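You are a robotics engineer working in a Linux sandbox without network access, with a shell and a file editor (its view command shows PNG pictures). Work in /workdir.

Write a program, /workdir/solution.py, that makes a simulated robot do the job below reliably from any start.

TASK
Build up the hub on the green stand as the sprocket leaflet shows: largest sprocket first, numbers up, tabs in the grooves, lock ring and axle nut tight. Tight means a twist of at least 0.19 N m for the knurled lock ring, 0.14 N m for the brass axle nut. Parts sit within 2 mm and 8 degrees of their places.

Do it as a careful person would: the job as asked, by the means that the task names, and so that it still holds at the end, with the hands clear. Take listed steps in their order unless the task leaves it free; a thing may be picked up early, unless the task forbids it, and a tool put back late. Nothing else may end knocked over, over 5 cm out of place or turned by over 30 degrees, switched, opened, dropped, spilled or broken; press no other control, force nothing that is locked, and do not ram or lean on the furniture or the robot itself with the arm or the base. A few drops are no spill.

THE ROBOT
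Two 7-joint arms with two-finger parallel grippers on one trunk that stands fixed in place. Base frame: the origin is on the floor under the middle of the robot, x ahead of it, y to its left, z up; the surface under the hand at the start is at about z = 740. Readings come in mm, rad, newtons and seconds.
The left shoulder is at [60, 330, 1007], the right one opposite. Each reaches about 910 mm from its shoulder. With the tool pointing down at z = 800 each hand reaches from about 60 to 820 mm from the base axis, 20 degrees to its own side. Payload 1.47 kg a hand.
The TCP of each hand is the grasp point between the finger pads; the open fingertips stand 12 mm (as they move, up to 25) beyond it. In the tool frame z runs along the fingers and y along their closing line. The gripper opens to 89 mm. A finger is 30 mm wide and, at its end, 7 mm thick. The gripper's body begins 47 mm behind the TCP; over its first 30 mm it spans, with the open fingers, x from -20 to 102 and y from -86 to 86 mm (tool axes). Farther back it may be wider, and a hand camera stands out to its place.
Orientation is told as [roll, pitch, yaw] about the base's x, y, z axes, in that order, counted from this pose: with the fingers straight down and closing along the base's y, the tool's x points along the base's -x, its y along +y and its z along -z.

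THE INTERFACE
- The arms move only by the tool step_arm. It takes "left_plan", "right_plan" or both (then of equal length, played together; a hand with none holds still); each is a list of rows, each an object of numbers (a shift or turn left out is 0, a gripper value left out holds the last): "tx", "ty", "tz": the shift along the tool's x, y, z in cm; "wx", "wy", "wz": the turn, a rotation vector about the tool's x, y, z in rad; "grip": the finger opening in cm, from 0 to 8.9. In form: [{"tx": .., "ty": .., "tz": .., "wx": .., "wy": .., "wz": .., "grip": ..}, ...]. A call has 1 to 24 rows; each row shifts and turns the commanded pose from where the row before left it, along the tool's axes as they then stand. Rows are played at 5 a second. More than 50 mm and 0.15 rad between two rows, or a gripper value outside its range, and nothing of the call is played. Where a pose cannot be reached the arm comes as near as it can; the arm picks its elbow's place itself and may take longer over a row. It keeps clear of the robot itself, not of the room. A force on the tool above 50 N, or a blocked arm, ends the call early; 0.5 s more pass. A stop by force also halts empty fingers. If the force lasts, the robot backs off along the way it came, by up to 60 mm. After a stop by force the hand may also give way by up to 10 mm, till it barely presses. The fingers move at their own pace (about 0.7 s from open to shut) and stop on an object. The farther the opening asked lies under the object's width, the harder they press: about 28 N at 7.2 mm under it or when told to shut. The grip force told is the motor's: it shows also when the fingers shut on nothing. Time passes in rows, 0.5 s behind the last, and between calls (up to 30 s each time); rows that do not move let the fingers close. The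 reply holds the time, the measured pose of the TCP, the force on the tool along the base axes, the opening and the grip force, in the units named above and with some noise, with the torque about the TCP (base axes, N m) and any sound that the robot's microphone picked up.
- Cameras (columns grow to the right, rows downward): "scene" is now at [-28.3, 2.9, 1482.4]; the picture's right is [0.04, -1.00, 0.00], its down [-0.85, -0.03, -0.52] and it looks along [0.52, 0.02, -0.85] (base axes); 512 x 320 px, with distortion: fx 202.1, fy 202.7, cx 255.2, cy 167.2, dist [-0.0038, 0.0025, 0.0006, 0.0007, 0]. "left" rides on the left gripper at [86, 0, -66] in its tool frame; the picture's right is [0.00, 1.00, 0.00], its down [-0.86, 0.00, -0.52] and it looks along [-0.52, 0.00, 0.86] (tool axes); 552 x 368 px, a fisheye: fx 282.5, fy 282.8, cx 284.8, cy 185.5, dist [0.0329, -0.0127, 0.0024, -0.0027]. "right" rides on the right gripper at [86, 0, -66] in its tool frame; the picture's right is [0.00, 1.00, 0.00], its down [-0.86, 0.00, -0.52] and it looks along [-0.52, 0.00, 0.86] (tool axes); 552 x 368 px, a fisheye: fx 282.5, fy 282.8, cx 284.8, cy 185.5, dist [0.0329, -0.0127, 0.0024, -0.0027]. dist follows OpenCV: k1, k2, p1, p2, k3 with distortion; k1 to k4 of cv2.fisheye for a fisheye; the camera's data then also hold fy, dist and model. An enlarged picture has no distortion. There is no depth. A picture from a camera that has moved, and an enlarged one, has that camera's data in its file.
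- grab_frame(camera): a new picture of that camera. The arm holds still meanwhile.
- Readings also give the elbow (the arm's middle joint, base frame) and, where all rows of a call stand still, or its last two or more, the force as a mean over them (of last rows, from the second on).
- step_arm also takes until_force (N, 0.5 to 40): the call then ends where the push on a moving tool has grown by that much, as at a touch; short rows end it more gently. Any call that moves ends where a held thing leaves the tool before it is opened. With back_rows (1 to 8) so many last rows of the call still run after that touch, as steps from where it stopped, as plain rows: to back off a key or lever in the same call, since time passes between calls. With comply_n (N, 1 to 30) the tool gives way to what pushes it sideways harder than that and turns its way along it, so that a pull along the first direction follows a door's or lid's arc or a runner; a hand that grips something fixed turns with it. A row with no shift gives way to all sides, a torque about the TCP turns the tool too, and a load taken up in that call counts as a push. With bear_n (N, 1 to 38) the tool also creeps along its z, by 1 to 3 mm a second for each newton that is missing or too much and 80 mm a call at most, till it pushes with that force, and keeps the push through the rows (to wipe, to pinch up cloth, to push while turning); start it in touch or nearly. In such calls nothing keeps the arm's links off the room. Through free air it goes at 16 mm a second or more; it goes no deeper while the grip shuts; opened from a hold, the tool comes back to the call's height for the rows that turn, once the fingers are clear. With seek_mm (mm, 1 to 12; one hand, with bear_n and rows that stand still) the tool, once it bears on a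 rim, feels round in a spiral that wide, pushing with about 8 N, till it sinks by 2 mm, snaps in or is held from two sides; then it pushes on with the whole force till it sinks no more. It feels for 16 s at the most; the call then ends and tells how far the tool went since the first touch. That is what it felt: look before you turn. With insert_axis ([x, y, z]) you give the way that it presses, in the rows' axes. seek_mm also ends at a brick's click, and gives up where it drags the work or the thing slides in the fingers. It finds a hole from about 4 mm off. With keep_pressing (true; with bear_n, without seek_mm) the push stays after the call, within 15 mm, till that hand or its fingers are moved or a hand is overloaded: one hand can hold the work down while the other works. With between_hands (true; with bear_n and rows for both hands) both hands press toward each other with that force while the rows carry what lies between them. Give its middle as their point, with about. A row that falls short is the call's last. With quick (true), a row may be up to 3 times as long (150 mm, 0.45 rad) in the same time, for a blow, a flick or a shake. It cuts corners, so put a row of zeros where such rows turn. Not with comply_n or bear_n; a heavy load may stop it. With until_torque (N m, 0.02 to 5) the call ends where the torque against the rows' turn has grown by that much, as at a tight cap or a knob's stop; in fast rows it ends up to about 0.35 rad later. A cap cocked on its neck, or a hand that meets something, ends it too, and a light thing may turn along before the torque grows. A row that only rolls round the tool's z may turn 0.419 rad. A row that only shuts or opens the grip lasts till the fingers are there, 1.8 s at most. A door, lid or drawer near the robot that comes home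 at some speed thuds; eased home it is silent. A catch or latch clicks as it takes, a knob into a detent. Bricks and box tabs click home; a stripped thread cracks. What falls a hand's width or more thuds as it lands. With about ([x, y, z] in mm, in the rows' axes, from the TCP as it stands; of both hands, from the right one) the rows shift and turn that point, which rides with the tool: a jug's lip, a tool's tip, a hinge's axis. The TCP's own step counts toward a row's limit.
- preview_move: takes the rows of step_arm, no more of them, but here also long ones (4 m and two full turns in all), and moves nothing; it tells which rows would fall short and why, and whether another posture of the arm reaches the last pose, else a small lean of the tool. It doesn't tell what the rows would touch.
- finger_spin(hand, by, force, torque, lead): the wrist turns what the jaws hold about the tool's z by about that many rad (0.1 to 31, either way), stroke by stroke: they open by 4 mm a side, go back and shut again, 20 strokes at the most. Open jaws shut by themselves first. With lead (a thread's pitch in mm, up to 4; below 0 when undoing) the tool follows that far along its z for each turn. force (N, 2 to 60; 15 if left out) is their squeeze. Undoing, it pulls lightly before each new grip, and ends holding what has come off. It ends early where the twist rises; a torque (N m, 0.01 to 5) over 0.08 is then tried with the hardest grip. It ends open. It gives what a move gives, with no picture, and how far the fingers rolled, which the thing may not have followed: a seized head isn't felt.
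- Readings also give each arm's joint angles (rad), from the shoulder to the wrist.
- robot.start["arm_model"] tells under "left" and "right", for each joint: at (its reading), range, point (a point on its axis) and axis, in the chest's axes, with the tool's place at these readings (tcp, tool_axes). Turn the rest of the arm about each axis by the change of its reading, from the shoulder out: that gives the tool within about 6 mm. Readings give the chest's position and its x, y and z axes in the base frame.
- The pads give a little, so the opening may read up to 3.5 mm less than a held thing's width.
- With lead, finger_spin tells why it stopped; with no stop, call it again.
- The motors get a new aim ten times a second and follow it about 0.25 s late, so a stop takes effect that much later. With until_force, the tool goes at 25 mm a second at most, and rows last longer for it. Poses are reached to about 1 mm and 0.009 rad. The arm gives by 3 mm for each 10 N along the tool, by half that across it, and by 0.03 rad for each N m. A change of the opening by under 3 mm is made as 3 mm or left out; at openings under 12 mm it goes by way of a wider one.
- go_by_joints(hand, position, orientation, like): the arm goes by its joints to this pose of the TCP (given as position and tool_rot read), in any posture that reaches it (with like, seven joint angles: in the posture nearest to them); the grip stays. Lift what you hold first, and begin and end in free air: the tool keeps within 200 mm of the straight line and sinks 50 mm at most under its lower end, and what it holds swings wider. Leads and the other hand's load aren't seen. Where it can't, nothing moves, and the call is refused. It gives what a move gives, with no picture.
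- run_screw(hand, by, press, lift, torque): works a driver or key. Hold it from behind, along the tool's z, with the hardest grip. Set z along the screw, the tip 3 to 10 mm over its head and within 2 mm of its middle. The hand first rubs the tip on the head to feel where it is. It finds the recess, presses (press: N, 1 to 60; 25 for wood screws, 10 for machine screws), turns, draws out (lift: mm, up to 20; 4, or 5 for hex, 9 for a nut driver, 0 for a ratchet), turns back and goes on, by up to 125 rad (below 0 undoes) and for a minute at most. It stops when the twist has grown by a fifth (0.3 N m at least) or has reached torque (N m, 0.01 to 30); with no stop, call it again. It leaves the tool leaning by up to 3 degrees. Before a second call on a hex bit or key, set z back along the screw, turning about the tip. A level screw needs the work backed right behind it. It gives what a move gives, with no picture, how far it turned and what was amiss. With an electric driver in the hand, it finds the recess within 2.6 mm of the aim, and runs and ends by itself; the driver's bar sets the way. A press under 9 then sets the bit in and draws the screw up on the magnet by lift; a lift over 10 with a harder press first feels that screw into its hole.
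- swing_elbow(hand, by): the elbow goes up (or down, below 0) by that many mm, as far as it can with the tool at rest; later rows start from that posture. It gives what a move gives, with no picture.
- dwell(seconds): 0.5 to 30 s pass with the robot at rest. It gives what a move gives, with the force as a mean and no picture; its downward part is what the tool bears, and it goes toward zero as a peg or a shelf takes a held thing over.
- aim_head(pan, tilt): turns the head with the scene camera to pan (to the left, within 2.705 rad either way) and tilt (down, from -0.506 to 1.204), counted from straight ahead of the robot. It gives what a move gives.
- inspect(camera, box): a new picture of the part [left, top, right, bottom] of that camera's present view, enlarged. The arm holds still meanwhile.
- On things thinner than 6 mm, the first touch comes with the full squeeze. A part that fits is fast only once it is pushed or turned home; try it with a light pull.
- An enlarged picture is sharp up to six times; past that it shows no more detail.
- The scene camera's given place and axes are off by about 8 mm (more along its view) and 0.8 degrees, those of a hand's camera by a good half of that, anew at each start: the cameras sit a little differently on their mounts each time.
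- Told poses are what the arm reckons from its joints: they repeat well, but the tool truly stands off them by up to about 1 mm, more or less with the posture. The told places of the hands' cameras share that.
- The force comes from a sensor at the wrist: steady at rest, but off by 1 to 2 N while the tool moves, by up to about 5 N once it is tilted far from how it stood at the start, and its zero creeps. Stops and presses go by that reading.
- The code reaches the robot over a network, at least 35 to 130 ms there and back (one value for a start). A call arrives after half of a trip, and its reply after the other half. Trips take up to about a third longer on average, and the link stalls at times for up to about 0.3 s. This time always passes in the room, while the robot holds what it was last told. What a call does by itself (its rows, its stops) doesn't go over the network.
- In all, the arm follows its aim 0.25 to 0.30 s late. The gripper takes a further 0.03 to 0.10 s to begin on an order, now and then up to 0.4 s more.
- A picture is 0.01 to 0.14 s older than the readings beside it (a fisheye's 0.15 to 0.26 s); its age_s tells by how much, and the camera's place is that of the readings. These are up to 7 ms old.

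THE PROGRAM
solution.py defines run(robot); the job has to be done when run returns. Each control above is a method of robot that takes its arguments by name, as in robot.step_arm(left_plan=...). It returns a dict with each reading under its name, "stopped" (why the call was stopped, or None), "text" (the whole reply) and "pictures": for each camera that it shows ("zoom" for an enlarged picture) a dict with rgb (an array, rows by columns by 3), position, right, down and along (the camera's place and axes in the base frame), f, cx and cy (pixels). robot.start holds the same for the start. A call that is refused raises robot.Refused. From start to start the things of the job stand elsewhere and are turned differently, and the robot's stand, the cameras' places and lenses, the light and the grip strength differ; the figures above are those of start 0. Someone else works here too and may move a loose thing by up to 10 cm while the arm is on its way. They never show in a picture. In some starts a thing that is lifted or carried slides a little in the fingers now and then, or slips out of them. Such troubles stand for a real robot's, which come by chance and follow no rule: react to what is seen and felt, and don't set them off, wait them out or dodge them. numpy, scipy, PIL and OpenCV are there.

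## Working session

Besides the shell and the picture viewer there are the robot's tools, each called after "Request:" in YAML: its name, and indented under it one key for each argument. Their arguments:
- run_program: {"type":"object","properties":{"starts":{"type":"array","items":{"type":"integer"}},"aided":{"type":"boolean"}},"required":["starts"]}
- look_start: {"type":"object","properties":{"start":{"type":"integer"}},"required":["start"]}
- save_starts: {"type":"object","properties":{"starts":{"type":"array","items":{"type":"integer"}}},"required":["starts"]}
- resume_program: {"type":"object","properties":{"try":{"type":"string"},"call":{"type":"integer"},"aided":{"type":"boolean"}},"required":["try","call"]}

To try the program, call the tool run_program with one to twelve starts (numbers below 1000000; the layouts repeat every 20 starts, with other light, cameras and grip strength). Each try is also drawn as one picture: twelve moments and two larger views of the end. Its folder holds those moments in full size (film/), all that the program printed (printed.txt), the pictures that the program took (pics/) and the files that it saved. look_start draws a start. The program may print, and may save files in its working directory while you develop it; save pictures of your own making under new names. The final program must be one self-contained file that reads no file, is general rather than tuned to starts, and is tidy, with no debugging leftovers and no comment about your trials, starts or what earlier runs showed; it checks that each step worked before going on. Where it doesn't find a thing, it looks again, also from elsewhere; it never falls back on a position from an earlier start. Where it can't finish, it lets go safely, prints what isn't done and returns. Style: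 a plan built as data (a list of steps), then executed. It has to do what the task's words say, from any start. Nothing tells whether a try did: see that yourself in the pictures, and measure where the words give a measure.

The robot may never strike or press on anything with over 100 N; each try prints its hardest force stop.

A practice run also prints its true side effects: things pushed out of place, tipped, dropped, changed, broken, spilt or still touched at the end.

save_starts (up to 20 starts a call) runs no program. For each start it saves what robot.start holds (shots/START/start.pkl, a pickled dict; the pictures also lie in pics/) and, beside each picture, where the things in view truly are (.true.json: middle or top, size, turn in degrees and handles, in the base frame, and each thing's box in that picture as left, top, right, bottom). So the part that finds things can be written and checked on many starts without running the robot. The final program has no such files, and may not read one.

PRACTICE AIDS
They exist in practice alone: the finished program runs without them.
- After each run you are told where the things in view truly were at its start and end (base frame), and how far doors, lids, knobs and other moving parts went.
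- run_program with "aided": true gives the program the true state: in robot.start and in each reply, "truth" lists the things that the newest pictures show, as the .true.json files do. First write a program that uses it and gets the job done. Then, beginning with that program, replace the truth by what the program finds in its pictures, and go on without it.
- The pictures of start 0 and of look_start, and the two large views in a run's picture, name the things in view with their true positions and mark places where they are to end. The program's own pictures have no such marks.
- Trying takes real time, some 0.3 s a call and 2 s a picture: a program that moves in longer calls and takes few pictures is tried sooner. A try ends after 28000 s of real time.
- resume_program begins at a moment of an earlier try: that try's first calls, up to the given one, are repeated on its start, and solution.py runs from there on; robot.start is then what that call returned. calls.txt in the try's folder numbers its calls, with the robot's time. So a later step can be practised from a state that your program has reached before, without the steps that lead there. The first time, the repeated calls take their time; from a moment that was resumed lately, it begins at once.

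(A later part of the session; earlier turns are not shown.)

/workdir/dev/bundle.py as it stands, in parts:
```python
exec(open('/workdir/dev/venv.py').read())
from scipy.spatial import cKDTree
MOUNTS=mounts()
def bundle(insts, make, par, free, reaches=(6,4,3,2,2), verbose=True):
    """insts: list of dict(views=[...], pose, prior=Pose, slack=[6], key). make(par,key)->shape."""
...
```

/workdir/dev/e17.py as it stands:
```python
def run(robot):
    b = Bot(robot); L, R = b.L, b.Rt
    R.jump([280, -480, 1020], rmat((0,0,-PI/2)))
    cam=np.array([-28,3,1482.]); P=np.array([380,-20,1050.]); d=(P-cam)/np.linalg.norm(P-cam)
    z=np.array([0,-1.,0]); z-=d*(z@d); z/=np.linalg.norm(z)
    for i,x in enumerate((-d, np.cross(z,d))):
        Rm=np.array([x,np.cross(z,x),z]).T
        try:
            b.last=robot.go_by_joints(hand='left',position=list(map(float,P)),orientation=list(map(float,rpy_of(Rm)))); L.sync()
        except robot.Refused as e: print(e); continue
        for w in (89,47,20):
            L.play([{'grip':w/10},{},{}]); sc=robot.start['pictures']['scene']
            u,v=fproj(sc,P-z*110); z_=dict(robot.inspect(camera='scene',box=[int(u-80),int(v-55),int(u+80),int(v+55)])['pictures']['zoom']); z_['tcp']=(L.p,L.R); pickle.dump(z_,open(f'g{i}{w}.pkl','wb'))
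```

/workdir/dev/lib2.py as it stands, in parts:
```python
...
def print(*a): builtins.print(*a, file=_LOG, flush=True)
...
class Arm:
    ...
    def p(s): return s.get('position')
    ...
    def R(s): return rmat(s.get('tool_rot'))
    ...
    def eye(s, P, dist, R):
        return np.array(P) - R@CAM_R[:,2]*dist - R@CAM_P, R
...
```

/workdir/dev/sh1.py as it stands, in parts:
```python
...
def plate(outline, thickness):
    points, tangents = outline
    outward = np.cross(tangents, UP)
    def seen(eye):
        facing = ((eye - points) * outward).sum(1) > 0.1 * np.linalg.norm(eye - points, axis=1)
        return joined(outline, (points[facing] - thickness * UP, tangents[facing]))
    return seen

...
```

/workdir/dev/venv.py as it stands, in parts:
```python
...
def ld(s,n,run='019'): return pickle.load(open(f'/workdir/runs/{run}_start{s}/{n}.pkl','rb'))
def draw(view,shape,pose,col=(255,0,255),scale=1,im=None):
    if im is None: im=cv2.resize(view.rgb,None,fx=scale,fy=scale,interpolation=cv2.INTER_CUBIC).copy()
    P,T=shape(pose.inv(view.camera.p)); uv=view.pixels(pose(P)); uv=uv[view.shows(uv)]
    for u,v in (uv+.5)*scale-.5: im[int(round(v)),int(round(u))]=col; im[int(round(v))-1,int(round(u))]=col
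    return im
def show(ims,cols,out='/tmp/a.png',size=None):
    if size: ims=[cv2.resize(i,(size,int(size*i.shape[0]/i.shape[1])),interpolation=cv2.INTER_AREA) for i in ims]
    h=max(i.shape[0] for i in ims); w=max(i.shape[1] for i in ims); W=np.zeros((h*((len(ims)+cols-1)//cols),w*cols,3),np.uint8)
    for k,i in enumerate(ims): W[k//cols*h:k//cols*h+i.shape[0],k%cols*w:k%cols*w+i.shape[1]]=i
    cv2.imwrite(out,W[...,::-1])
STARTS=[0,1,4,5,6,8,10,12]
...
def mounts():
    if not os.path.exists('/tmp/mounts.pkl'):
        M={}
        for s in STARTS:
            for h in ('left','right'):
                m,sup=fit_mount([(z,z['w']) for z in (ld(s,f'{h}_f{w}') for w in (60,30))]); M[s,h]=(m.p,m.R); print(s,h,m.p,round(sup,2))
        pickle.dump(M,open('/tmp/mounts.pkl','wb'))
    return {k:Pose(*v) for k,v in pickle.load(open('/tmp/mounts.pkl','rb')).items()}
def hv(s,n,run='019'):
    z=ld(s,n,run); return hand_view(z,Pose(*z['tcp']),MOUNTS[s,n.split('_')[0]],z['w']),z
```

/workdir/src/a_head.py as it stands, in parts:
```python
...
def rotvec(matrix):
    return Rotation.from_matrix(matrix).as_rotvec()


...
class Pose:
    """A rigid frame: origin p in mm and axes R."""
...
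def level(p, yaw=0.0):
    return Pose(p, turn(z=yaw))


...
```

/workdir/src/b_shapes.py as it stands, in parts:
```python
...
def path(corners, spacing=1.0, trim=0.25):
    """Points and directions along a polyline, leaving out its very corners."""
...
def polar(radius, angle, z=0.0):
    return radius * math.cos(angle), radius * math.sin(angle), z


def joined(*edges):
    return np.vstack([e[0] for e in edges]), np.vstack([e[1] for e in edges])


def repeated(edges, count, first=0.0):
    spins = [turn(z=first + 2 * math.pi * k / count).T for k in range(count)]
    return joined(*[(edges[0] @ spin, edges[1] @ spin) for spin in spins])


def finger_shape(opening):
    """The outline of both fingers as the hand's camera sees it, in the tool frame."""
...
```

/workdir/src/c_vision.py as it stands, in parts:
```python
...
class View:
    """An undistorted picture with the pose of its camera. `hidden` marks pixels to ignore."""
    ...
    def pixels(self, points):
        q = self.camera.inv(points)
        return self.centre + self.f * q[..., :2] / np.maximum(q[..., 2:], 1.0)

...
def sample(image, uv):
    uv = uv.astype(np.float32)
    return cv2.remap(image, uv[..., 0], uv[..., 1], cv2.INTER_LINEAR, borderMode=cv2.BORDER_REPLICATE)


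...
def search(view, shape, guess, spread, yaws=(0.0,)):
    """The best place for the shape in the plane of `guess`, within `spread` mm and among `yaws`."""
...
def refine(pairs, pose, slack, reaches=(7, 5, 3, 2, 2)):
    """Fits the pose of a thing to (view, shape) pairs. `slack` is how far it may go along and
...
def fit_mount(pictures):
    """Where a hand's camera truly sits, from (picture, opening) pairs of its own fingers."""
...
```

Request:
run_program:
  starts: [0]
  aided: true

```text
start 0: the program ran to its end; ended at 16 s after 15 calls; force stops 0; side effects: none; picture: runs/020_start0/film.png
truly, at the start (base frame, mm): spoke guard middle [518.0, 270.0, 762.0], turned -90.0 degrees; twenty-eight-tooth sprocket middle [522.0, 120.0, 762.0], turned -90.0 degrees; spacer ring middle [302.0, 181.0, 760.0], turned -90.0 degrees; twenty-four-tooth sprocket middle [525.0, -340.0, 762.0], turned -90.0 degrees; spacer ring middle [308.0, 111.0, 760.0], turned -90.0 degrees; twenty-one-tooth sprocket middle [360.0, 265.0, 762.0], turned -90.0 degrees; spacer ring middle [308.0, 41.0, 760.0], turned -90.0 degrees; nineteen-tooth sprocket middle [535.0, -210.0, 762.0], turned -90.0 degrees; spacer ring middle [308.0, -123.0, 760.0], turned -90.0 degrees; seventeen-tooth sprocket middle [395.0, 139.0, 762.0], turned -90.0 degrees; spacer ring middle [315.0, -191.0, 760.0], turned -90.0 degrees; fifteen-tooth sprocket middle [435.0, -191.0, 762.0], turned -90.0 degrees; spacer ring middle [318.0, -259.0, 760.0], turned -90.0 degrees; thirteen-tooth sprocket middle [312.0, -41.0, 762.0], turned -90.0 degrees; spacer ring middle [330.0, -327.0, 760.0], turned -90.0 degrees; twelve-tooth sprocket middle [418.0, -286.0, 762.0], turned -90.0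 degrees
truly, at the end (base frame, mm): spoke guard middle [518.0, 270.0, 762.0], turned -90.0 degrees; twenty-eight-tooth sprocket middle [522.0, 120.0, 762.0], turned -90.0 degrees; spacer ring middle [302.0, 181.0, 760.0], turned -90.0 degrees; twenty-four-tooth sprocket middle [525.0, -340.0, 762.0], turned -90.0 degrees; spacer ring middle [308.0, 111.0, 760.0], turned -90.0 degrees; twenty-one-tooth sprocket middle [360.0, 265.0, 762.0], turned -90.0 degrees; spacer ring middle [308.0, 41.0, 760.0], turned -90.0 degrees; nineteen-tooth sprocket middle [535.0, -210.0, 762.0], turned -90.0 degrees; spacer ring middle [308.0, -123.0, 760.0], turned -90.0 degrees; seventeen-tooth sprocket middle [395.0, 139.0, 762.0], turned -90.0 degrees; spacer ring middle [315.0, -191.0, 760.0], turned -90.0 degrees; fifteen-tooth sprocket middle [435.0, -191.0, 762.0], turned -90.0 degrees; spacer ring middle [318.0, -259.0, 760.0], turned -90.0 degrees; thirteen-tooth sprocket middle [312.0, -41.0, 762.0], turned -90.0 degrees; spacer ring middle [330.0, -327.0, 760.0], turned -90.0 degrees; twelve-tooth sprocket middle [418.0, -286.0, 762.0], turned -90.0 degrees
```

```bash
cd /workdir; cat runs/020_start0/log.txt | cut -c1-150; cat > /tmp/v.py <<'E'
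exec(open('/workdir/dev/venv.py').read())
def head_view(p): return View(p,Pose(p['position'],np.array([p['right'],p['down'],p['along']]).T))
ims=[]
for i in (0,1):
  for w in (89,47,20):
    z=ld(0,f'g{i}{w}','020'); v=head_view(z); T=Pose(*z['tcp'])
    a,zz=np.meshgrid(np.arange(-130,130,.4),np.arange(-260,50,.4))
    P=np.stack([0*a,a,zz],-1) if i==0 else np.stack([a,0*a,zz],-1)
    im=sample(v.rgb,v.pixels(T(P))).copy()
    for k in range(-120,130,20): cv2.line(im,(int((k+130)/.4),0),(int((k+130)/.4),775),(255,255,0) if k else (255,0,0),1) if k%40==0 else None; cv2.putText(im,str(k),(int((k+130)/.4),12),0,.4,(0,255,255))
    for k in range(-240,50,40): cv2.line(im,(0,int((k+260)/.4)),(650,int((k+260)/.4)),(255,255,0) if k else (255,0,0),1); cv2.putText(im,str(k),(0,int((k+260)/.4)),0,.4,(0,255,255))
    ims.append(im)
show(ims,3)
E
python3 /tmp/v.py
```

```text
jump right t=2.5 p[ 279.2 -479.6 1020. ] e[-0.8  0.4  0. ] er[ 3. -2. -0.] F[0.5 0.5 0.1] T[-0.07  0.07  0.  ] w=88.8 gf=0.1  
   q [-0.184 -0.79  -0.3    2.508 -0.215  1.405 -1.933] [-0.162 -0.799 -0.318  2.51  -0.223  1.408 -1.922]
 left t=5.8 p[ 379.8  -20.1 1049.8] e[ 0.7 -0.1 -0.1] er[ 1. -1.  1.] F[-0.2  0.   0.5] T[0.08 0.   0.02] w=88.8 gf=0.1  
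 left t=7.4 p[ 379.8  -20.1 1049.9] e[ 0.7 -0.1  0. ] er[ 1. -1.  1.] F[-0.2 -0.1  0.6] T[0.09 0.   0.02] w=46.7 gf=0.1  
 left t=9.0 p[ 379.8  -20.1 1049.9] e[ 0.7 -0.1  0. ] er[ 1. -1.  1.] F[-0.1 -0.1  0.5] T[0.08 0.01 0.  ] w=19.5 gf=0.0  
 left t=13.0 p[ 380.1  -19.8 1049.7] e[0.3 0.  0. ] er[0. 0. 0.] F[-0.2  0.1  0.6] T[0.09 0.   0.03] w=88.8 gf=0.0  
 left t=14.7 p[ 380.1  -19.8 1049.7] e[0.3 0.  0. ] er[0. 0. 0.] F[-0.3  0.   0.7] T[0.1  0.01 0.05] w=47.2 gf=0.0  
 left t=16.1 p[ 380.1  -19.8 1049.7] e[0.3 0.  0. ] er[0. 0. 0.] F[-0.2  0.2  0.6] T[0.09 0.01 0.03] w=20.3 gf=0.0  
```

View /tmp/a.png

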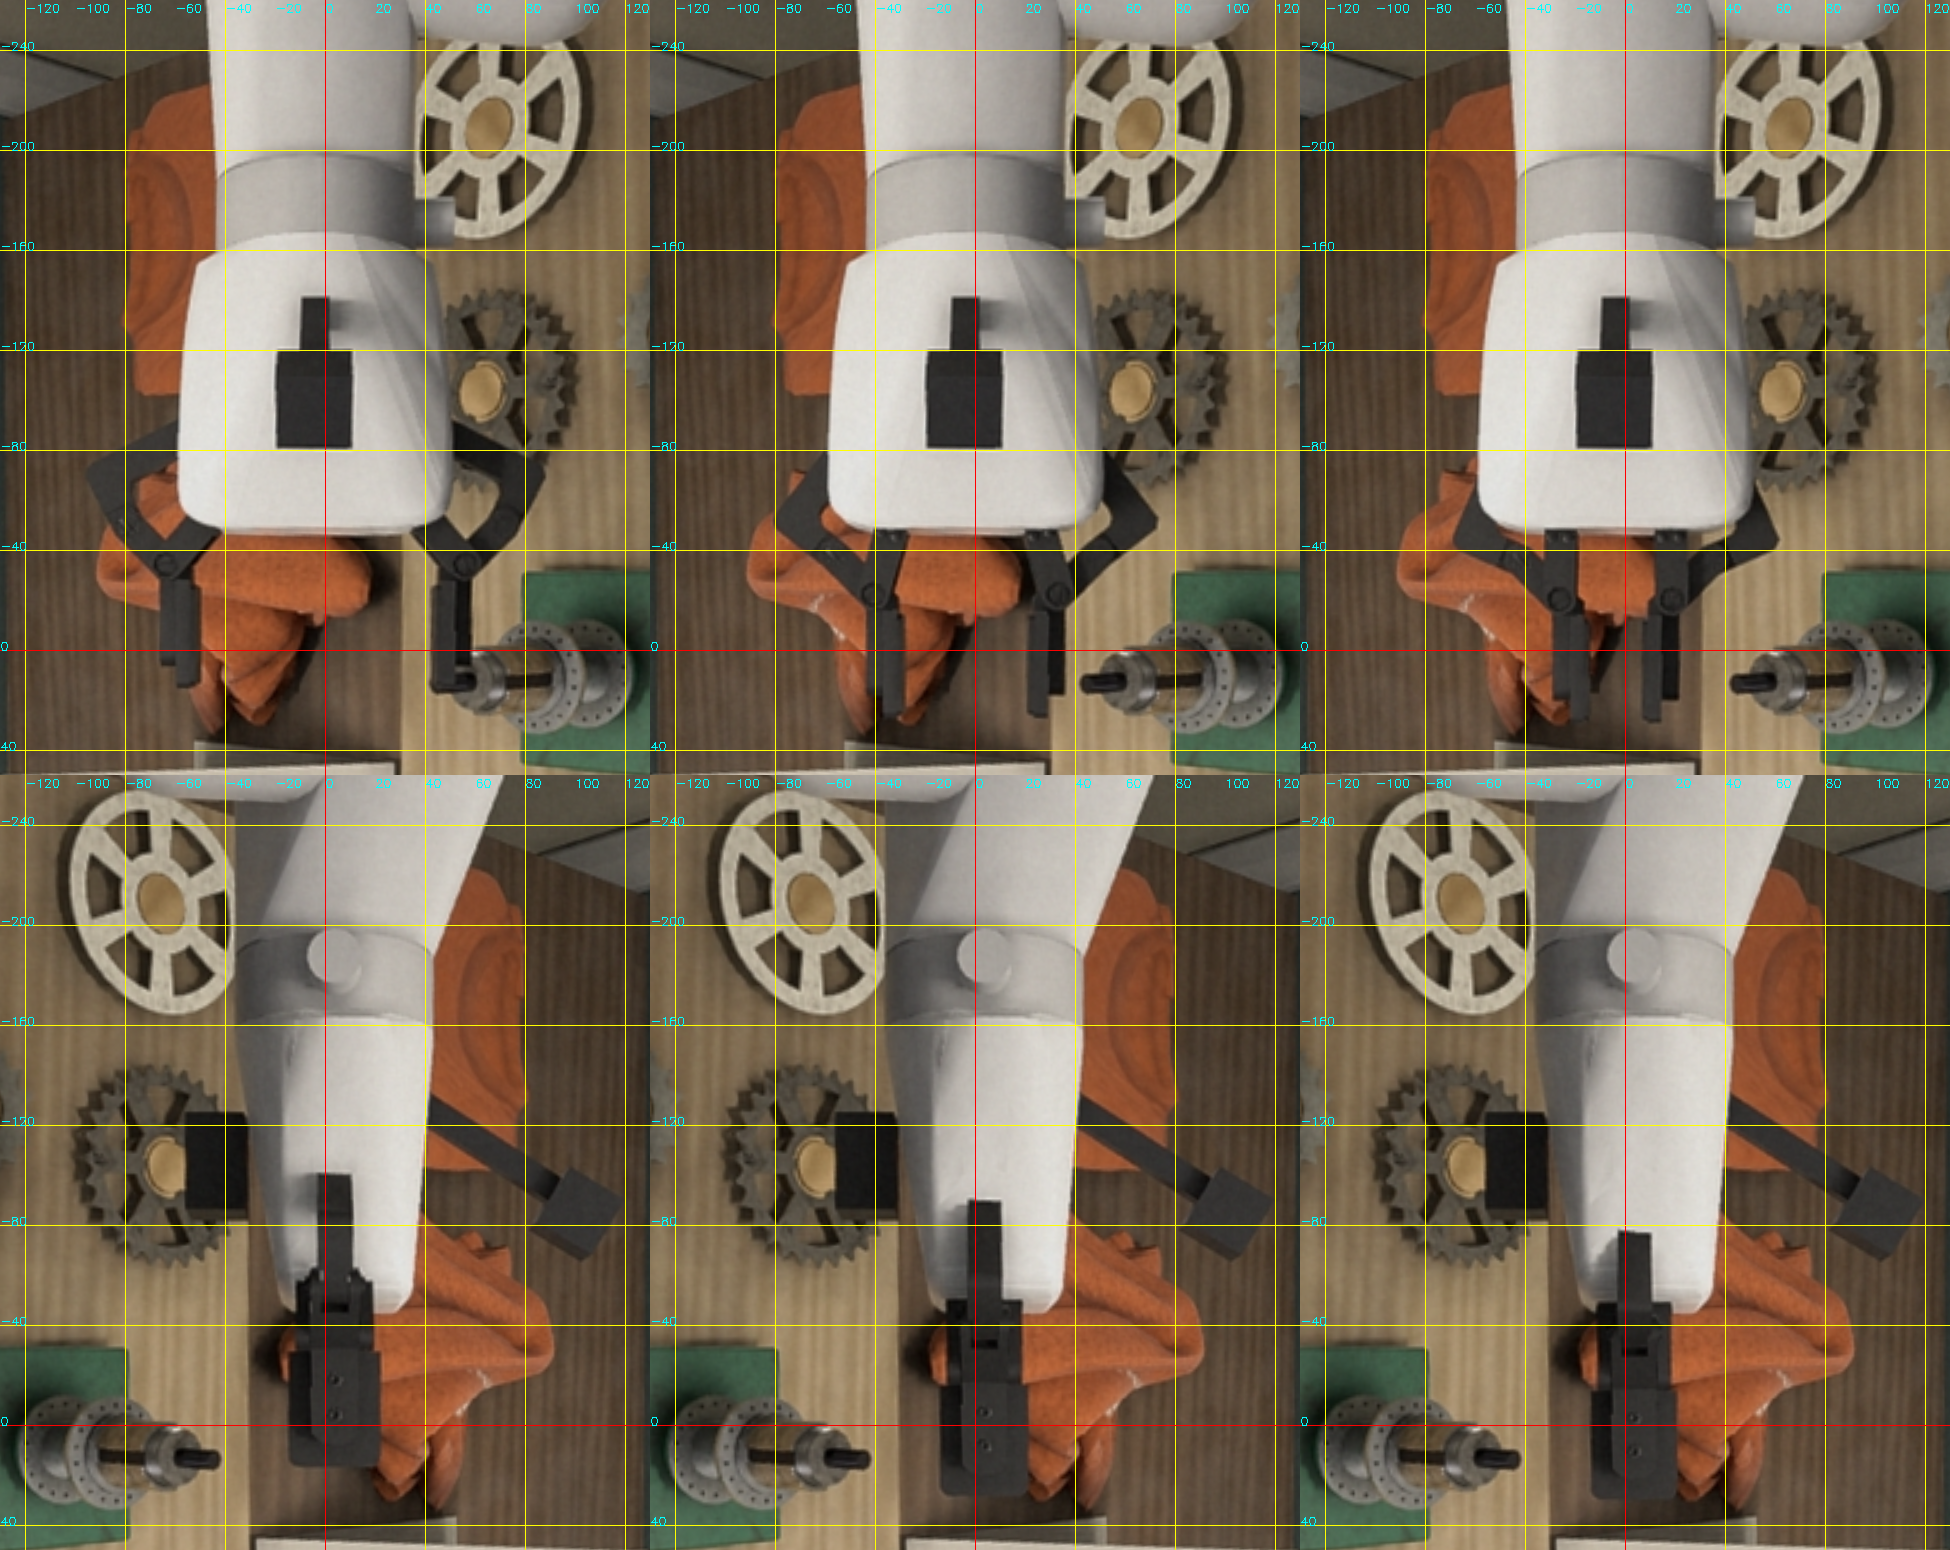

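```bash
cd /workdir; cat >> dev/sh1.py <<'E'

def sides(eye, radius, low, high):
    """The two outlines of an upright cylinder."""
    towards, spread = math.atan2(eye[1], eye[0]), math.acos(min(1.0, radius / (math.hypot(*eye[:2]) + 1e-9)))
    return joined(*[path([polar(radius, towards + s * spread, low), polar(radius, towards + s * spread, high)]) for s in (-1, 1)])

def unhidden(edges, eye, columns):
    points, keep = edges[0], np.ones(len(edges[0]), bool)
    ray = eye - points
    for radius, low, high in columns:
        first, last = (np.maximum((z - points[:, 2]) / ray[:, 2], 0) for z in (low, high))
        nearest = np.clip(-(points * ray)[:, :2].sum(1) / (ray[:, :2] ** 2).sum(1), first, last)
        keep &= (points[:, 2] > high - 0.05) | (np.linalg.norm(points[:, :2] + nearest[:, None] * ray[:, :2], axis=1) > radius - 0.1)
    return points[keep], edges[1][keep]

def hub(g,key=None):
    cols=[(g['ra'],g['zt'],g['za']),(g['rt'],0,g['zt']),(g['rs'],g['zs'],0),(g['rh'],g['zf'],g['zs'])]
    def seen(eye):
        a=g['gw']/g['rs']
        groove=joined(*[path([polar(g['rs'],s*a,g['zs']),polar(g['rs'],s*a,-1)]) for s in(-1,1)])
        e=joined(arc(g['rf'],g['zf']),arc(g['rh'],g['zs']),repeated(arc(g['rs'],0,a,2*math.pi/3-a),3,math.pi),arc(g['rt'],g['zt']),arc(g['ra'],g['za']),
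          sides(eye,g['rs'],g['zs'],0),sides(eye,g['ra'],g['zt'],g['za']),repeated(groove,3,math.pi))
        return unhidden(e,eye,cols)
    return seen
E
cat > /tmp/v.py <<'E'
exec(open('/workdir/dev/bundle.py').read()); exec(open('/workdir/dev/sh1.py').read())
g=dict(ra=5,za=35.3,rt=15,zt=9.4,rs=17,zs=-38.6,rh=20.5,zf=-46.6,rf=29,gw=3.3)
ims=[]
for s in (0,4):
  pin=ld(s,'pin')
  for n in ('left_hubv90','right_hubv180','left_hubp'):
    v,z=hv(s,n); p=level([*pin[n.split('_')[0]],875.6])
    ims.append(draw(v,hub(g),p,scale=2)[40:1040,130:970])
show(ims,3,size=660)
E
time python3 /tmp/v.py
```

```text
real	0m0.507s
user	0m0.645s
sys	0m0.063s
```

View /tmp/a.png

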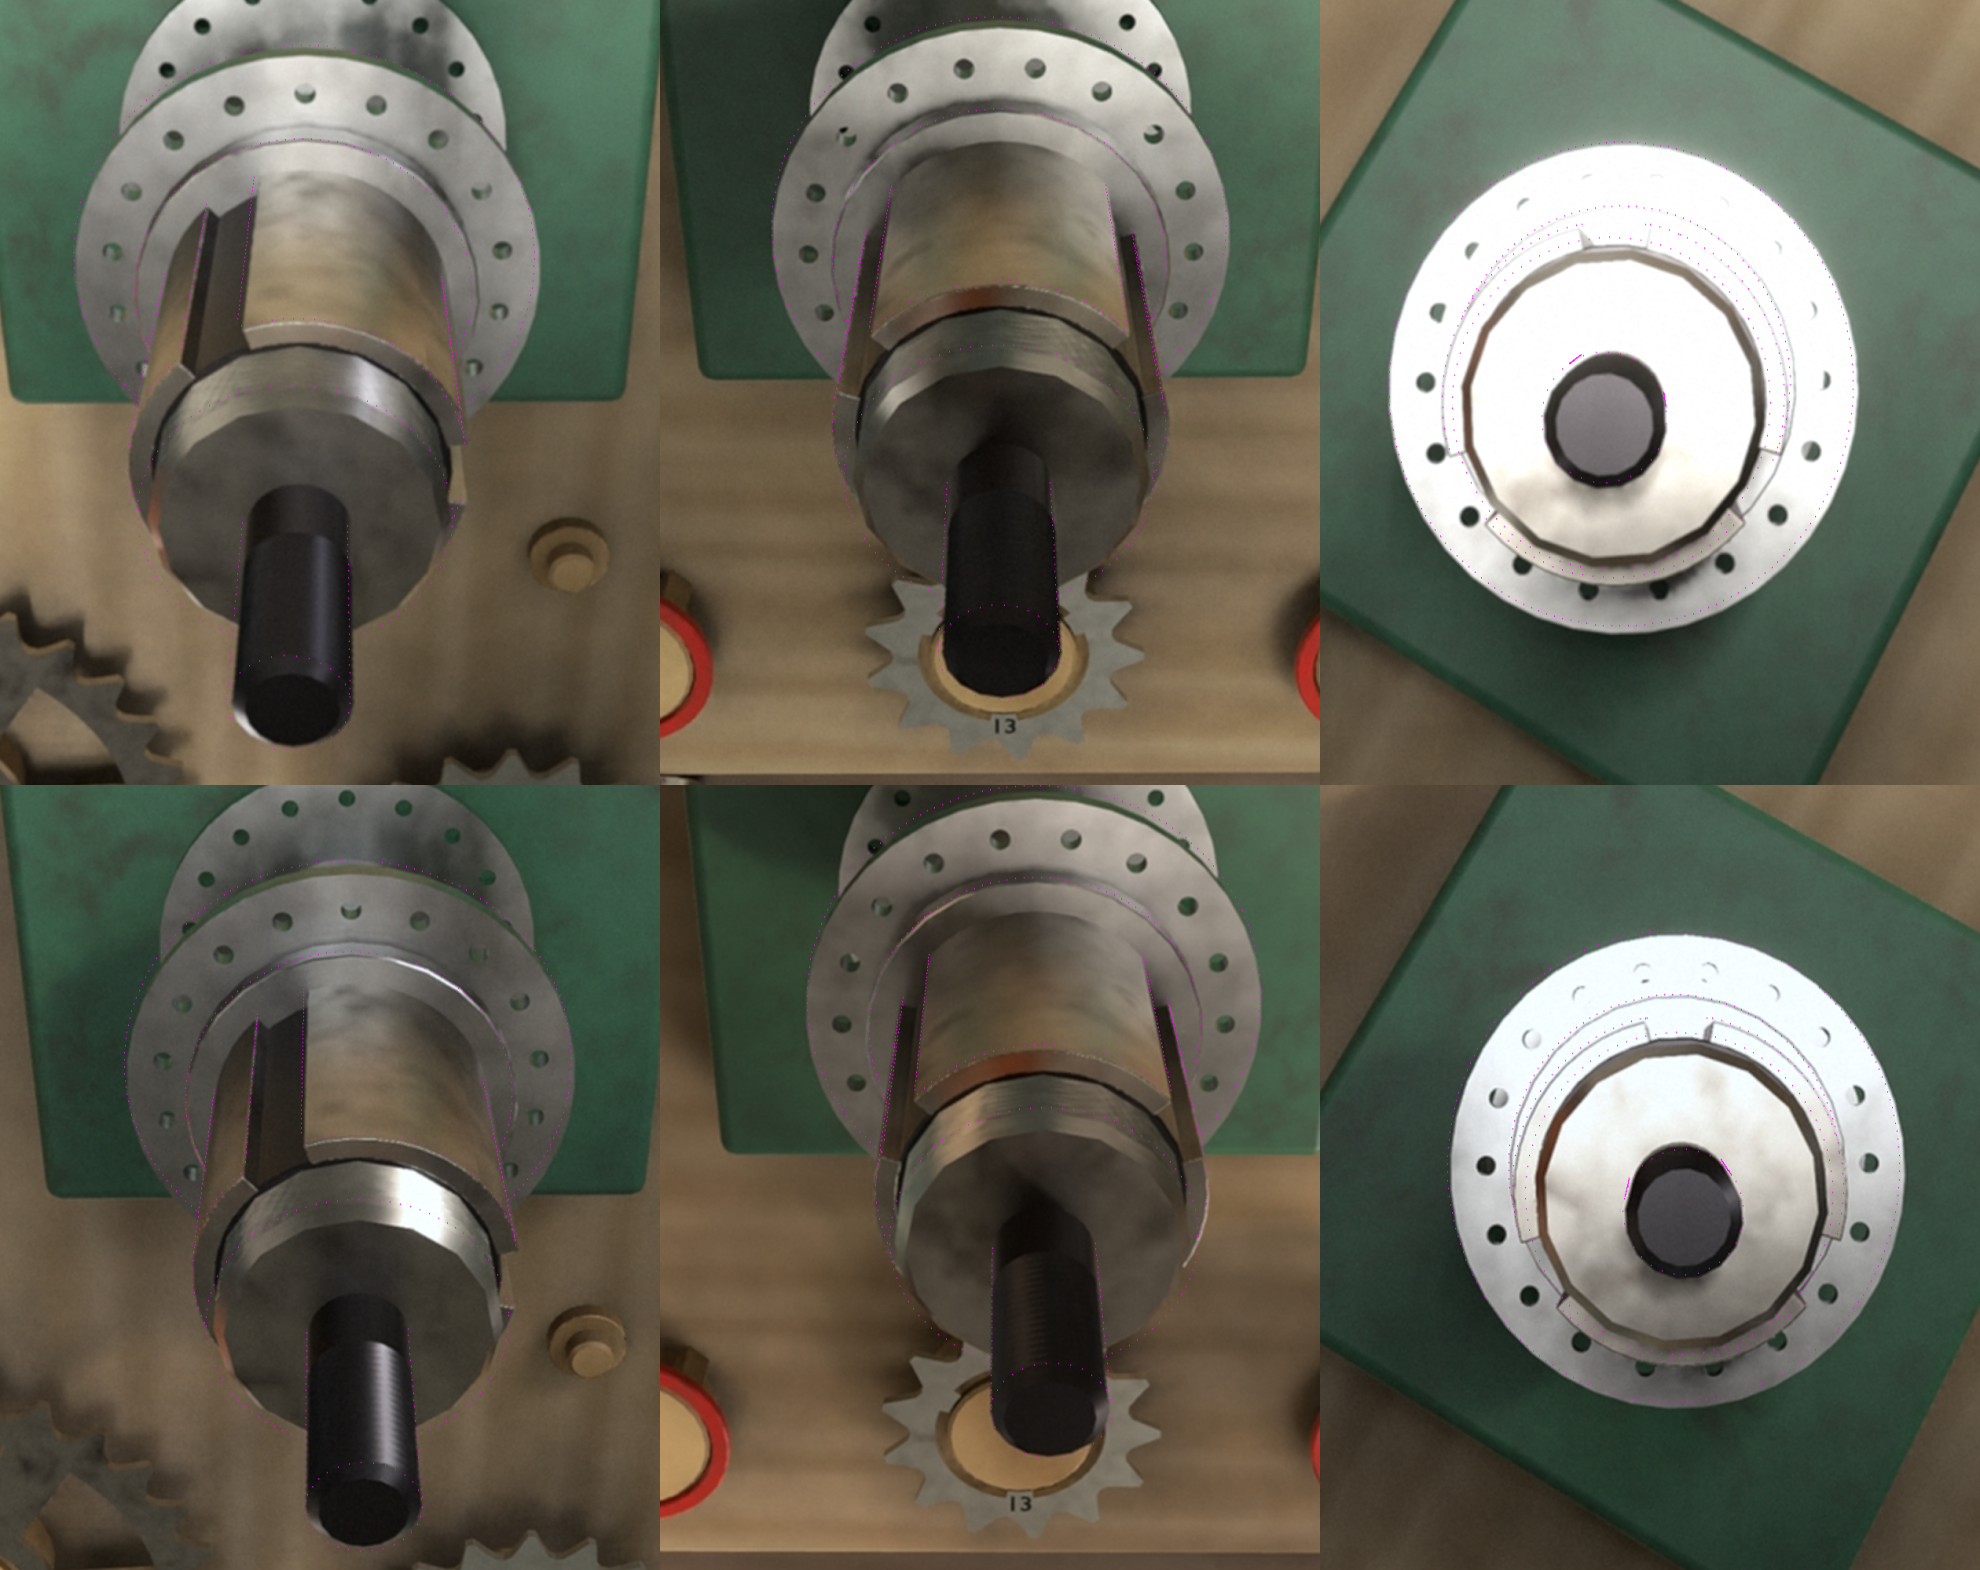

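```bash
cd /workdir; cat >> dev/sh1.py <<'E'

def hub(g,key=None):
    cols=[(g['ra'],g['zt'],g['za']-1),(g['rt'],0,g['zt']-1),(g['rs'],g['zs'],0),(g['rh'],g['zf'],g['zs'])]
    a=g['gw']/g['rs']
    groove=joined(*[path([polar(g['rs'],s*a,g['zs']),polar(g['rs'],s*a,-1)]) for s in(-1,1)])
    hole=arc(g['hr'],g['zf'],spacing=0.7)
    fixed=joined(arc(g['rf'],g['zf']),arc(g['rh'],g['zs']),repeated(arc(g['rs'],0,a,2*math.pi/3-a),3,math.pi),arc(g['rt2'],g['zt']),arc(g['ra2'],g['za']),
       repeated(groove,3,math.pi),repeated((hole[0]+[g['hp'],0,0],hole[1]),18,math.pi/2))
    def seen(eye):
        return unhidden(joined(fixed,sides(eye,g['rs'],g['zs'],0),sides(eye,g['ra'],g['zt']+8,g['za']-1)),eye,cols)
    return seen
def ring(g,key=None):
    top=plate(joined(arc(g['ro'])),g['t'])
    return lambda eye: joined(top(eye),arc(g['ri']))
def nut(g,key=None):
    top=plate(path([polar(g['af']/math.sqrt(3),math.pi/6+k*math.pi/3) for k in range(7)],0.5),g['t'])
    return lambda eye: joined(top(eye),arc(g['ri'],spacing=.5))
def lock(g,key=None):
    top=plate(joined(arc(g['ro'])),g['t'])
    return lambda eye: joined(top(eye),arc(g['ri']))
E
cat > /tmp/v.py <<'E'
exec(open('/workdir/dev/bundle.py').read()); exec(open('/workdir/dev/sh1.py').read())
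def fl(g): return {k:round(float(v),2) for k,v in g.items()}
BAD=((1,'right'),(5,'left'))
g=dict(ra=5,ra2=3.9,za=35.8,rt=15,rt2=13.8,zt=10,rs=17,zs=-38.6,rh=20.5,zf=-44,rf=29,gw=3.3,hr=1.2,hp=25)
insts=[]
for s in STARTS:
  pin=ld(s,'pin')
  for h in ('left','right'):
    if (s,h) in BAD: continue
    for n in ('hubv90','hubv180','hubp'):
      v,z=hv(s,h+'_'+n); p=level([*pin[h],875.6]); insts.append(dict(views=[v],pose=p,prior=p,slack=[.4,.4,.4,.004,.004,.01],key=0,n=h+n))
bundle(insts,hub,g,[k for k in g if k!='rt'],(7,6,5,4,3,2,2,2),verbose=False); print(fl(g))
def rep():
  for n in dict.fromkeys(I['n'] for I in insts):
    d=np.array([np.r_[(I['prior'].inv*I['pose']).p,rotvec(I['pose'].R)*1000,I['support'],I['glare']] for I in insts if I['n']==n]); print(n,d.mean(0),d.std(0))
rep()
for I in insts: I['slack']=[3,3,3,.004,.004,.1]
bundle(insts,hub,g,[],(4,3,2,2),verbose=False); rep()
ims=[]
for f,g,names,z0 in ((ring,dict(ro=20.75,ri=17.4,t=3),['left_sp'],762),(lock,dict(ro=21.7,ri=15.5,t=10),['right_lock','right_locktop'],769),(nut,dict(af=17,ri=5.2,t=8),['right_nut','right_nuttop'],767)):
  insts=[]
  for s in STARTS:
    if (s,names[0].split('_')[0]) in BAD: continue
    vs=[hv(s,n)[0] for n in names]; P=ld(s,names[0])['P']
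    p=search(vs[-1],f(g),level([*P[:2],z0]),8)
    if len(vs)>1:
        best=max((refine([(v,f(g)) for v in vs],p+[0,0,dz],[2,2,2,.004,.004,.02]) for dz in range(-8,9,2)),key=lambda r:r[1]); p=best[0]
    insts.append(dict(views=vs,pose=p,prior=level([*P[:2],z0]),slack=[9,9,9 if len(vs)>1 else .3,.004,.004,.03],key=0,n=names[0]))
  bundle(insts,f,g,list(g),(7,6,5,4,3,2,2,2),verbose=False); print(fl(g)); rep()
  for v in insts[0]['views']: ims.append(draw(v,f(g),insts[0]['pose']))
show(ims,3)
E
time python3 /tmp/v.py
```

```text
{'ra': 4.85, 'ra2': 3.85, 'za': 36.28, 'rt': 15.0, 'rt2': 13.24, 'zt': 10.77, 'rs': 16.96, 'zs': -37.26, 'rh': 20.42, 'zf': -42.66, 'rf': 28.69, 'gw': 3.42, 'hr': 1.11, 'hp': 24.21}
lefthubv90 [-0.39  0.01 -0.    0.01  1.46 -0.79  0.72  0.21] [0.12 0.2  0.07 0.72 0.32 1.09 0.07 0.12]
lefthubv180 [-0.14 -0.18  0.05 -1.83  0.48 -0.09  0.79  0.19] [0.18 0.18 0.07 0.43 0.6  0.49 0.04 0.12]
lefthubp [-0.49  0.12  0.02 -0.74  2.29  0.95  0.8   0.2 ] [0.15 0.28 0.02 1.11 0.61 0.41 0.1  0.2 ]
righthubv90 [-0.17  0.05 -0.03  0.25  0.06  0.94  0.79  0.33] [0.17 0.19 0.11 0.53 0.79 0.92 0.03 0.07]
righthubv180 [ 0.04 -0.03 -0.02  0.11 -0.16  0.24  0.77  0.12] [0.22 0.12 0.12 0.56 0.71 0.63 0.12 0.13]
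righthubp [-0.3   0.09  0.    0.34  0.04  0.82  0.88  0.27] [0.19 0.26 0.05 1.69 0.98 0.72 0.03 0.16]
lefthubv90 [-0.44  0.09 -0.15  0.07  1.4   1.44  0.77  0.23] [0.13 0.41 0.31 0.21 0.4  0.94 0.04 0.1 ]
lefthubv180 [-0.23 -0.21 -0.08 -1.8   0.14  1.46  0.83  0.17] [0.28 0.2  0.36 0.39 0.23 0.48 0.02 0.08]
lefthubp [-0.56  0.14 -0.06 -1.29  1.99  0.96  0.84  0.19] [0.16 0.3  0.59 0.98 0.37 0.98 0.03 0.14]
righthubv90 [-0.18  0.03 -0.1   0.1  -0.03  1.28  0.81  0.27] [0.19 0.29 0.42 0.29 0.89 1.32 0.01 0.05]
righthubv180 [-0.11 -0.05 -0.12  0.04  0.06  0.75  0.83  0.18] [0.48 0.12 0.37 0.64 0.45 1.18 0.02 0.06]
righthubp [-0.33  0.09  0.03  0.54 -0.35  1.31  0.91  0.23] [0.21 0.28 0.49 1.5  1.02 1.15 0.02 0.07]
{'ro': 21.0, 'ri': 17.51, 't': 2.26}
left_sp [-0.01  1.56  0.    0.04  0.08  0.    0.88 -0.09] [0.25 0.56 0.04 0.29 0.07 0.   0.06 0.15]
{'ro': 21.49, 'ri': 15.3, 't': 10.71}
right_lock [-3.94  0.37 -4.73  0.01 -0.01 -0.    0.18  0.04] [0.74 0.42 2.39 0.01 0.01 0.   0.04 0.12]
{'af': 16.72, 'ri': 5.26, 't': 9.01}
right_nut [ 0.06  2.63 -1.04 -0.03  0.01  0.39  0.74  0.02] [0.41 0.49 0.25 0.09 0.02 1.23 0.15 0.09]
real	0m9.455s
user	0m9.344s
sys	0m0.288s
```

View /tmp/a.png

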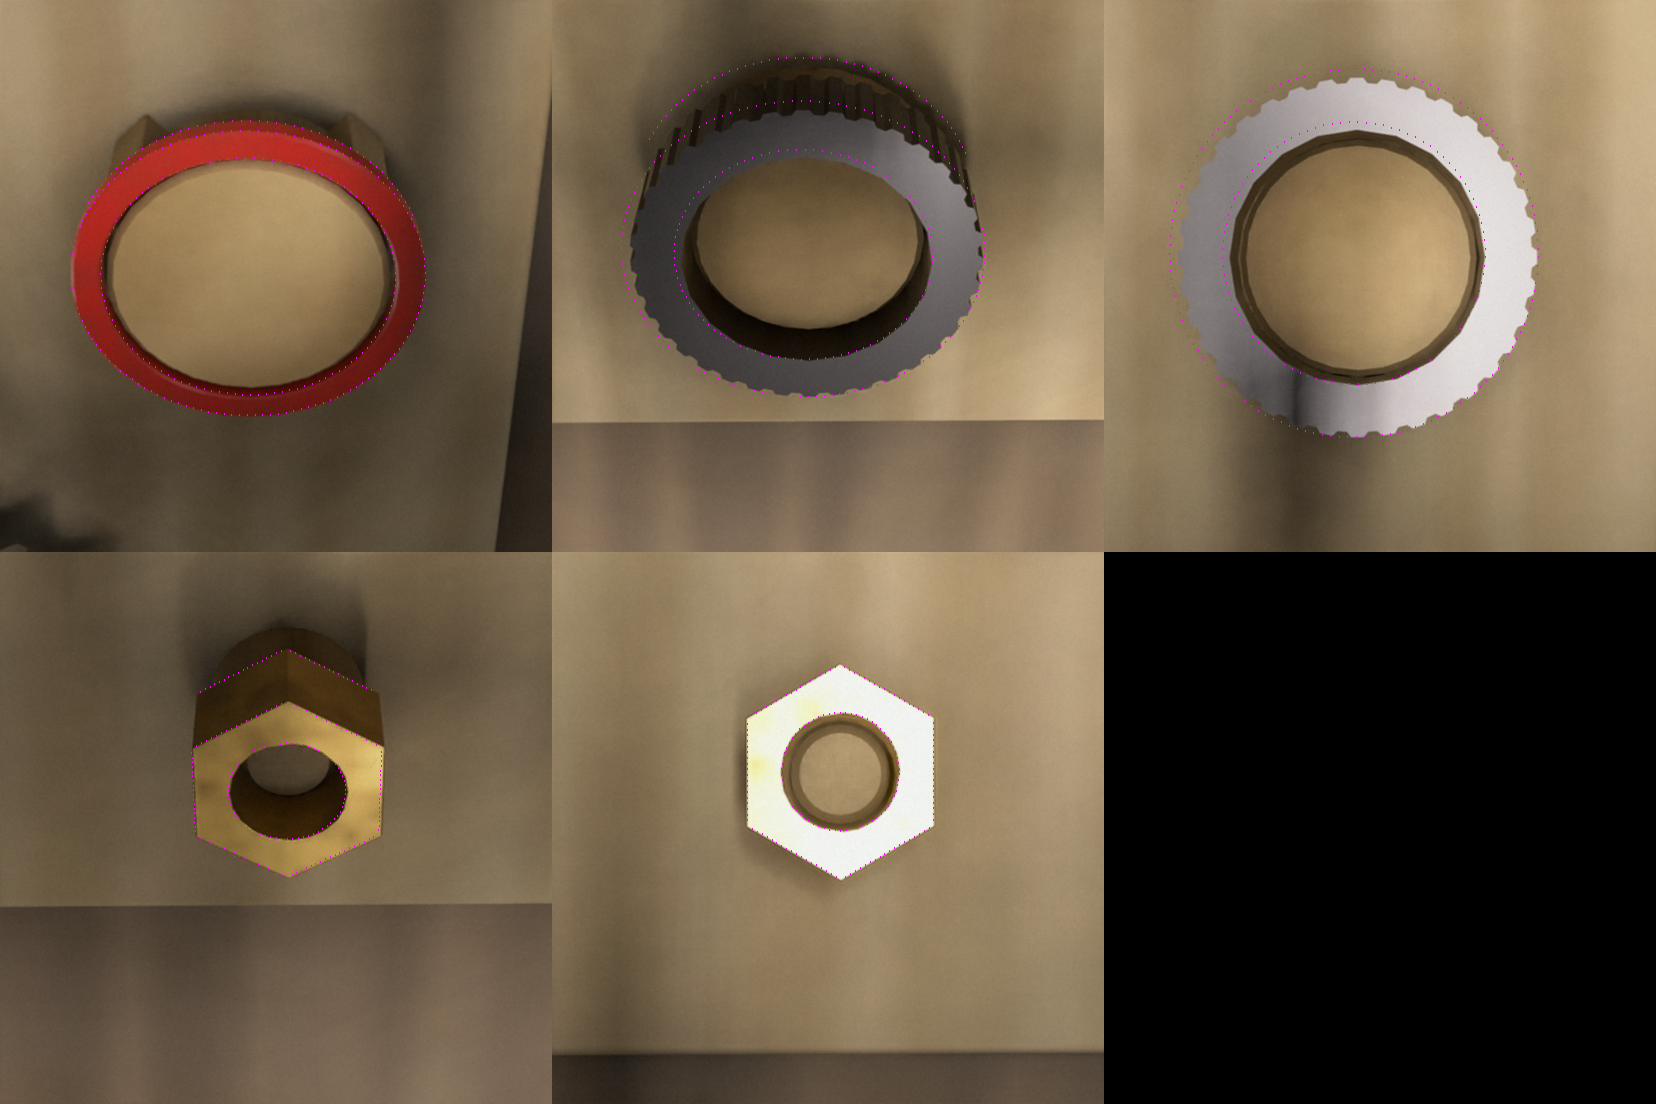

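```bash
cd /workdir; cat > /tmp/v.py <<'E'
exec(open('/workdir/dev/bundle.py').read()); exec(open('/workdir/dev/sh1.py').read())
def fl(g): return {k:round(float(v),2) for k,v in g.items()}
BAD=((1,'right'),(5,'left'))
def rep():
  for n in dict.fromkeys(I['n'] for I in insts):
    d=np.array([np.r_[(I['prior'].inv*I['pose']).p,rotvec(I['pose'].R)*1000,I['support'],I['glare']] for I in insts if I['n']==n]); print(n,d.mean(0),d.std(0))
ims=[]
for f,g,names,z0 in ((lock,dict(ro=20.9,ri=14.9,t=9),['right_lock','right_locktop'],766),):
  insts=[]
  for s in STARTS:
    if (s,names[0].split('_')[0]) in BAD: continue
    vs=[hv(s,n)[0] for n in names]; P=ld(s,names[0])['P']
    p=search(vs[-1],f(g),level([*P[:2],z0]),8)
    p=max((refine([(v,f(g)) for v in vs],p+[0,0,dz],[2,2,2,.004,.004,.02]) for dz in range(-4,5,1)),key=lambda r:r[1])[0]
    insts.append(dict(views=vs,pose=p,prior=level([*P[:2],z0]),slack=[9,9,9 if len(vs)>1 else .3,.004,.004,.03],key=0,n=names[0]))
  bundle(insts,f,g,list(g),(7,6,5,4,3,2,2,2),verbose=False); print(fl(g)); rep()
  for v in insts[0]['views']: ims.append(draw(v,f(g),insts[0]['pose']))
for s,h in BAD:
  for ws in ((60,30),(89,60,30),(30,60)):
    m,sup=fit_mount([(z,z['w']) for z in (ld(s,f'{h}_f{w}') for w in ws)]); print(s,h,ws,m.p,rotvec(CAMERA_MOUNT.R.T@m.R)*1000,sup)
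  for w in (60,30):
    z=ld(s,f'{h}_f{w}'); ims.append(draw(View(z,MOUNTS[s,h]),finger_shape(z['w']),Pose()))
show(ims,3)
for k,m in MOUNTS.items(): print(k,m.p-CAMERA_MOUNT.p,rotvec(CAMERA_MOUNT.R.T@m.R)*1000)
E
time python3 /tmp/v.py
```

```text
{'ro': 20.87, 'ri': 14.72, 't': 8.51}
right_lock [-3.75 -0.24 -0.37 -0.06 -0.    0.    0.58 -0.07] [0.52 0.38 0.51 0.11 0.05 0.   0.11 0.08]
1 right (60, 30) [ 92.69  -3.75 -72.01] [17.42 -2.62  1.3 ] 0.8482758620689655
1 right (89, 60, 30) [ 94.65  -3.94 -69.66] [-7.25 -0.57  2.1 ] 0.8931034482758621
1 right (30, 60) [ 92.74  -3.7  -71.93] [16.66 -2.94  1.46] 0.843103448275862
5 left (60, 30) [ 78.67   2.24 -56.34] [-0.98 13.4  -0.58] 0.9655172413793104
5 left (89, 60, 30) [ 78.26   2.05 -61.28] [ 5.46 14.59 -1.76] 0.6666666666666666
5 left (30, 60) [ 78.66   2.24 -56.35] [-0.95 13.36 -0.55] 0.9672413793103448
(0, 'left') [-1.66  3.36  2.83] [8.26 0.44 3.57]
(0, 'right') [-2.64  0.12 -0.19] [ 0.78 -6.96  3.69]
(1, 'left') [ 0.1   0.59 -2.73] [-2.49  7.45 -3.78]
(1, 'right') [ 6.69 -3.75 -6.01] [17.42 -2.62  1.3 ]
(4, 'left') [ 4.49 -3.21  0.58] [-0.41  6.97  3.26]
(4, 'right') [-4.95 -4.51 -2.01] [ 3.35 -3.35  0.07]
(5, 'left') [-7.33  2.24  9.66] [-0.98 13.4  -0.58]
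(5, 'right') [-3.08 -3.38  2.48] [-5.22 -4.2   3.43]
(6, 'left') [ 3.96  2.26 -6.69] [0.26 3.75 0.66]
(6, 'right') [-1.36 -1.71  8.45] [-3.95 -1.92 -7.95]
(8, 'left') [-4.35 -0.16  8.05] [-6.45  4.83 -9.04]
(8, 'right') [-3.9  -0.28 -0.1 ] [-6.16 -6.6  -5.59]
(10, 'left') [-3.12 -1.78  4.26] [-4.92  4.72 -4.21]
(10, 'right') [ 5.86 -0.66 -7.03] [-2.23  0.34  3.96]
(12, 'left') [ 3.59  4.22 -5.09] [-2.39  7.98 -0.09]
(12, 'right') [-3.27 -1.82  0.04] [ 0.61 -0.69 -7.62]
real	0m2.151s
user	0m2.254s
sys	0m0.100s
```

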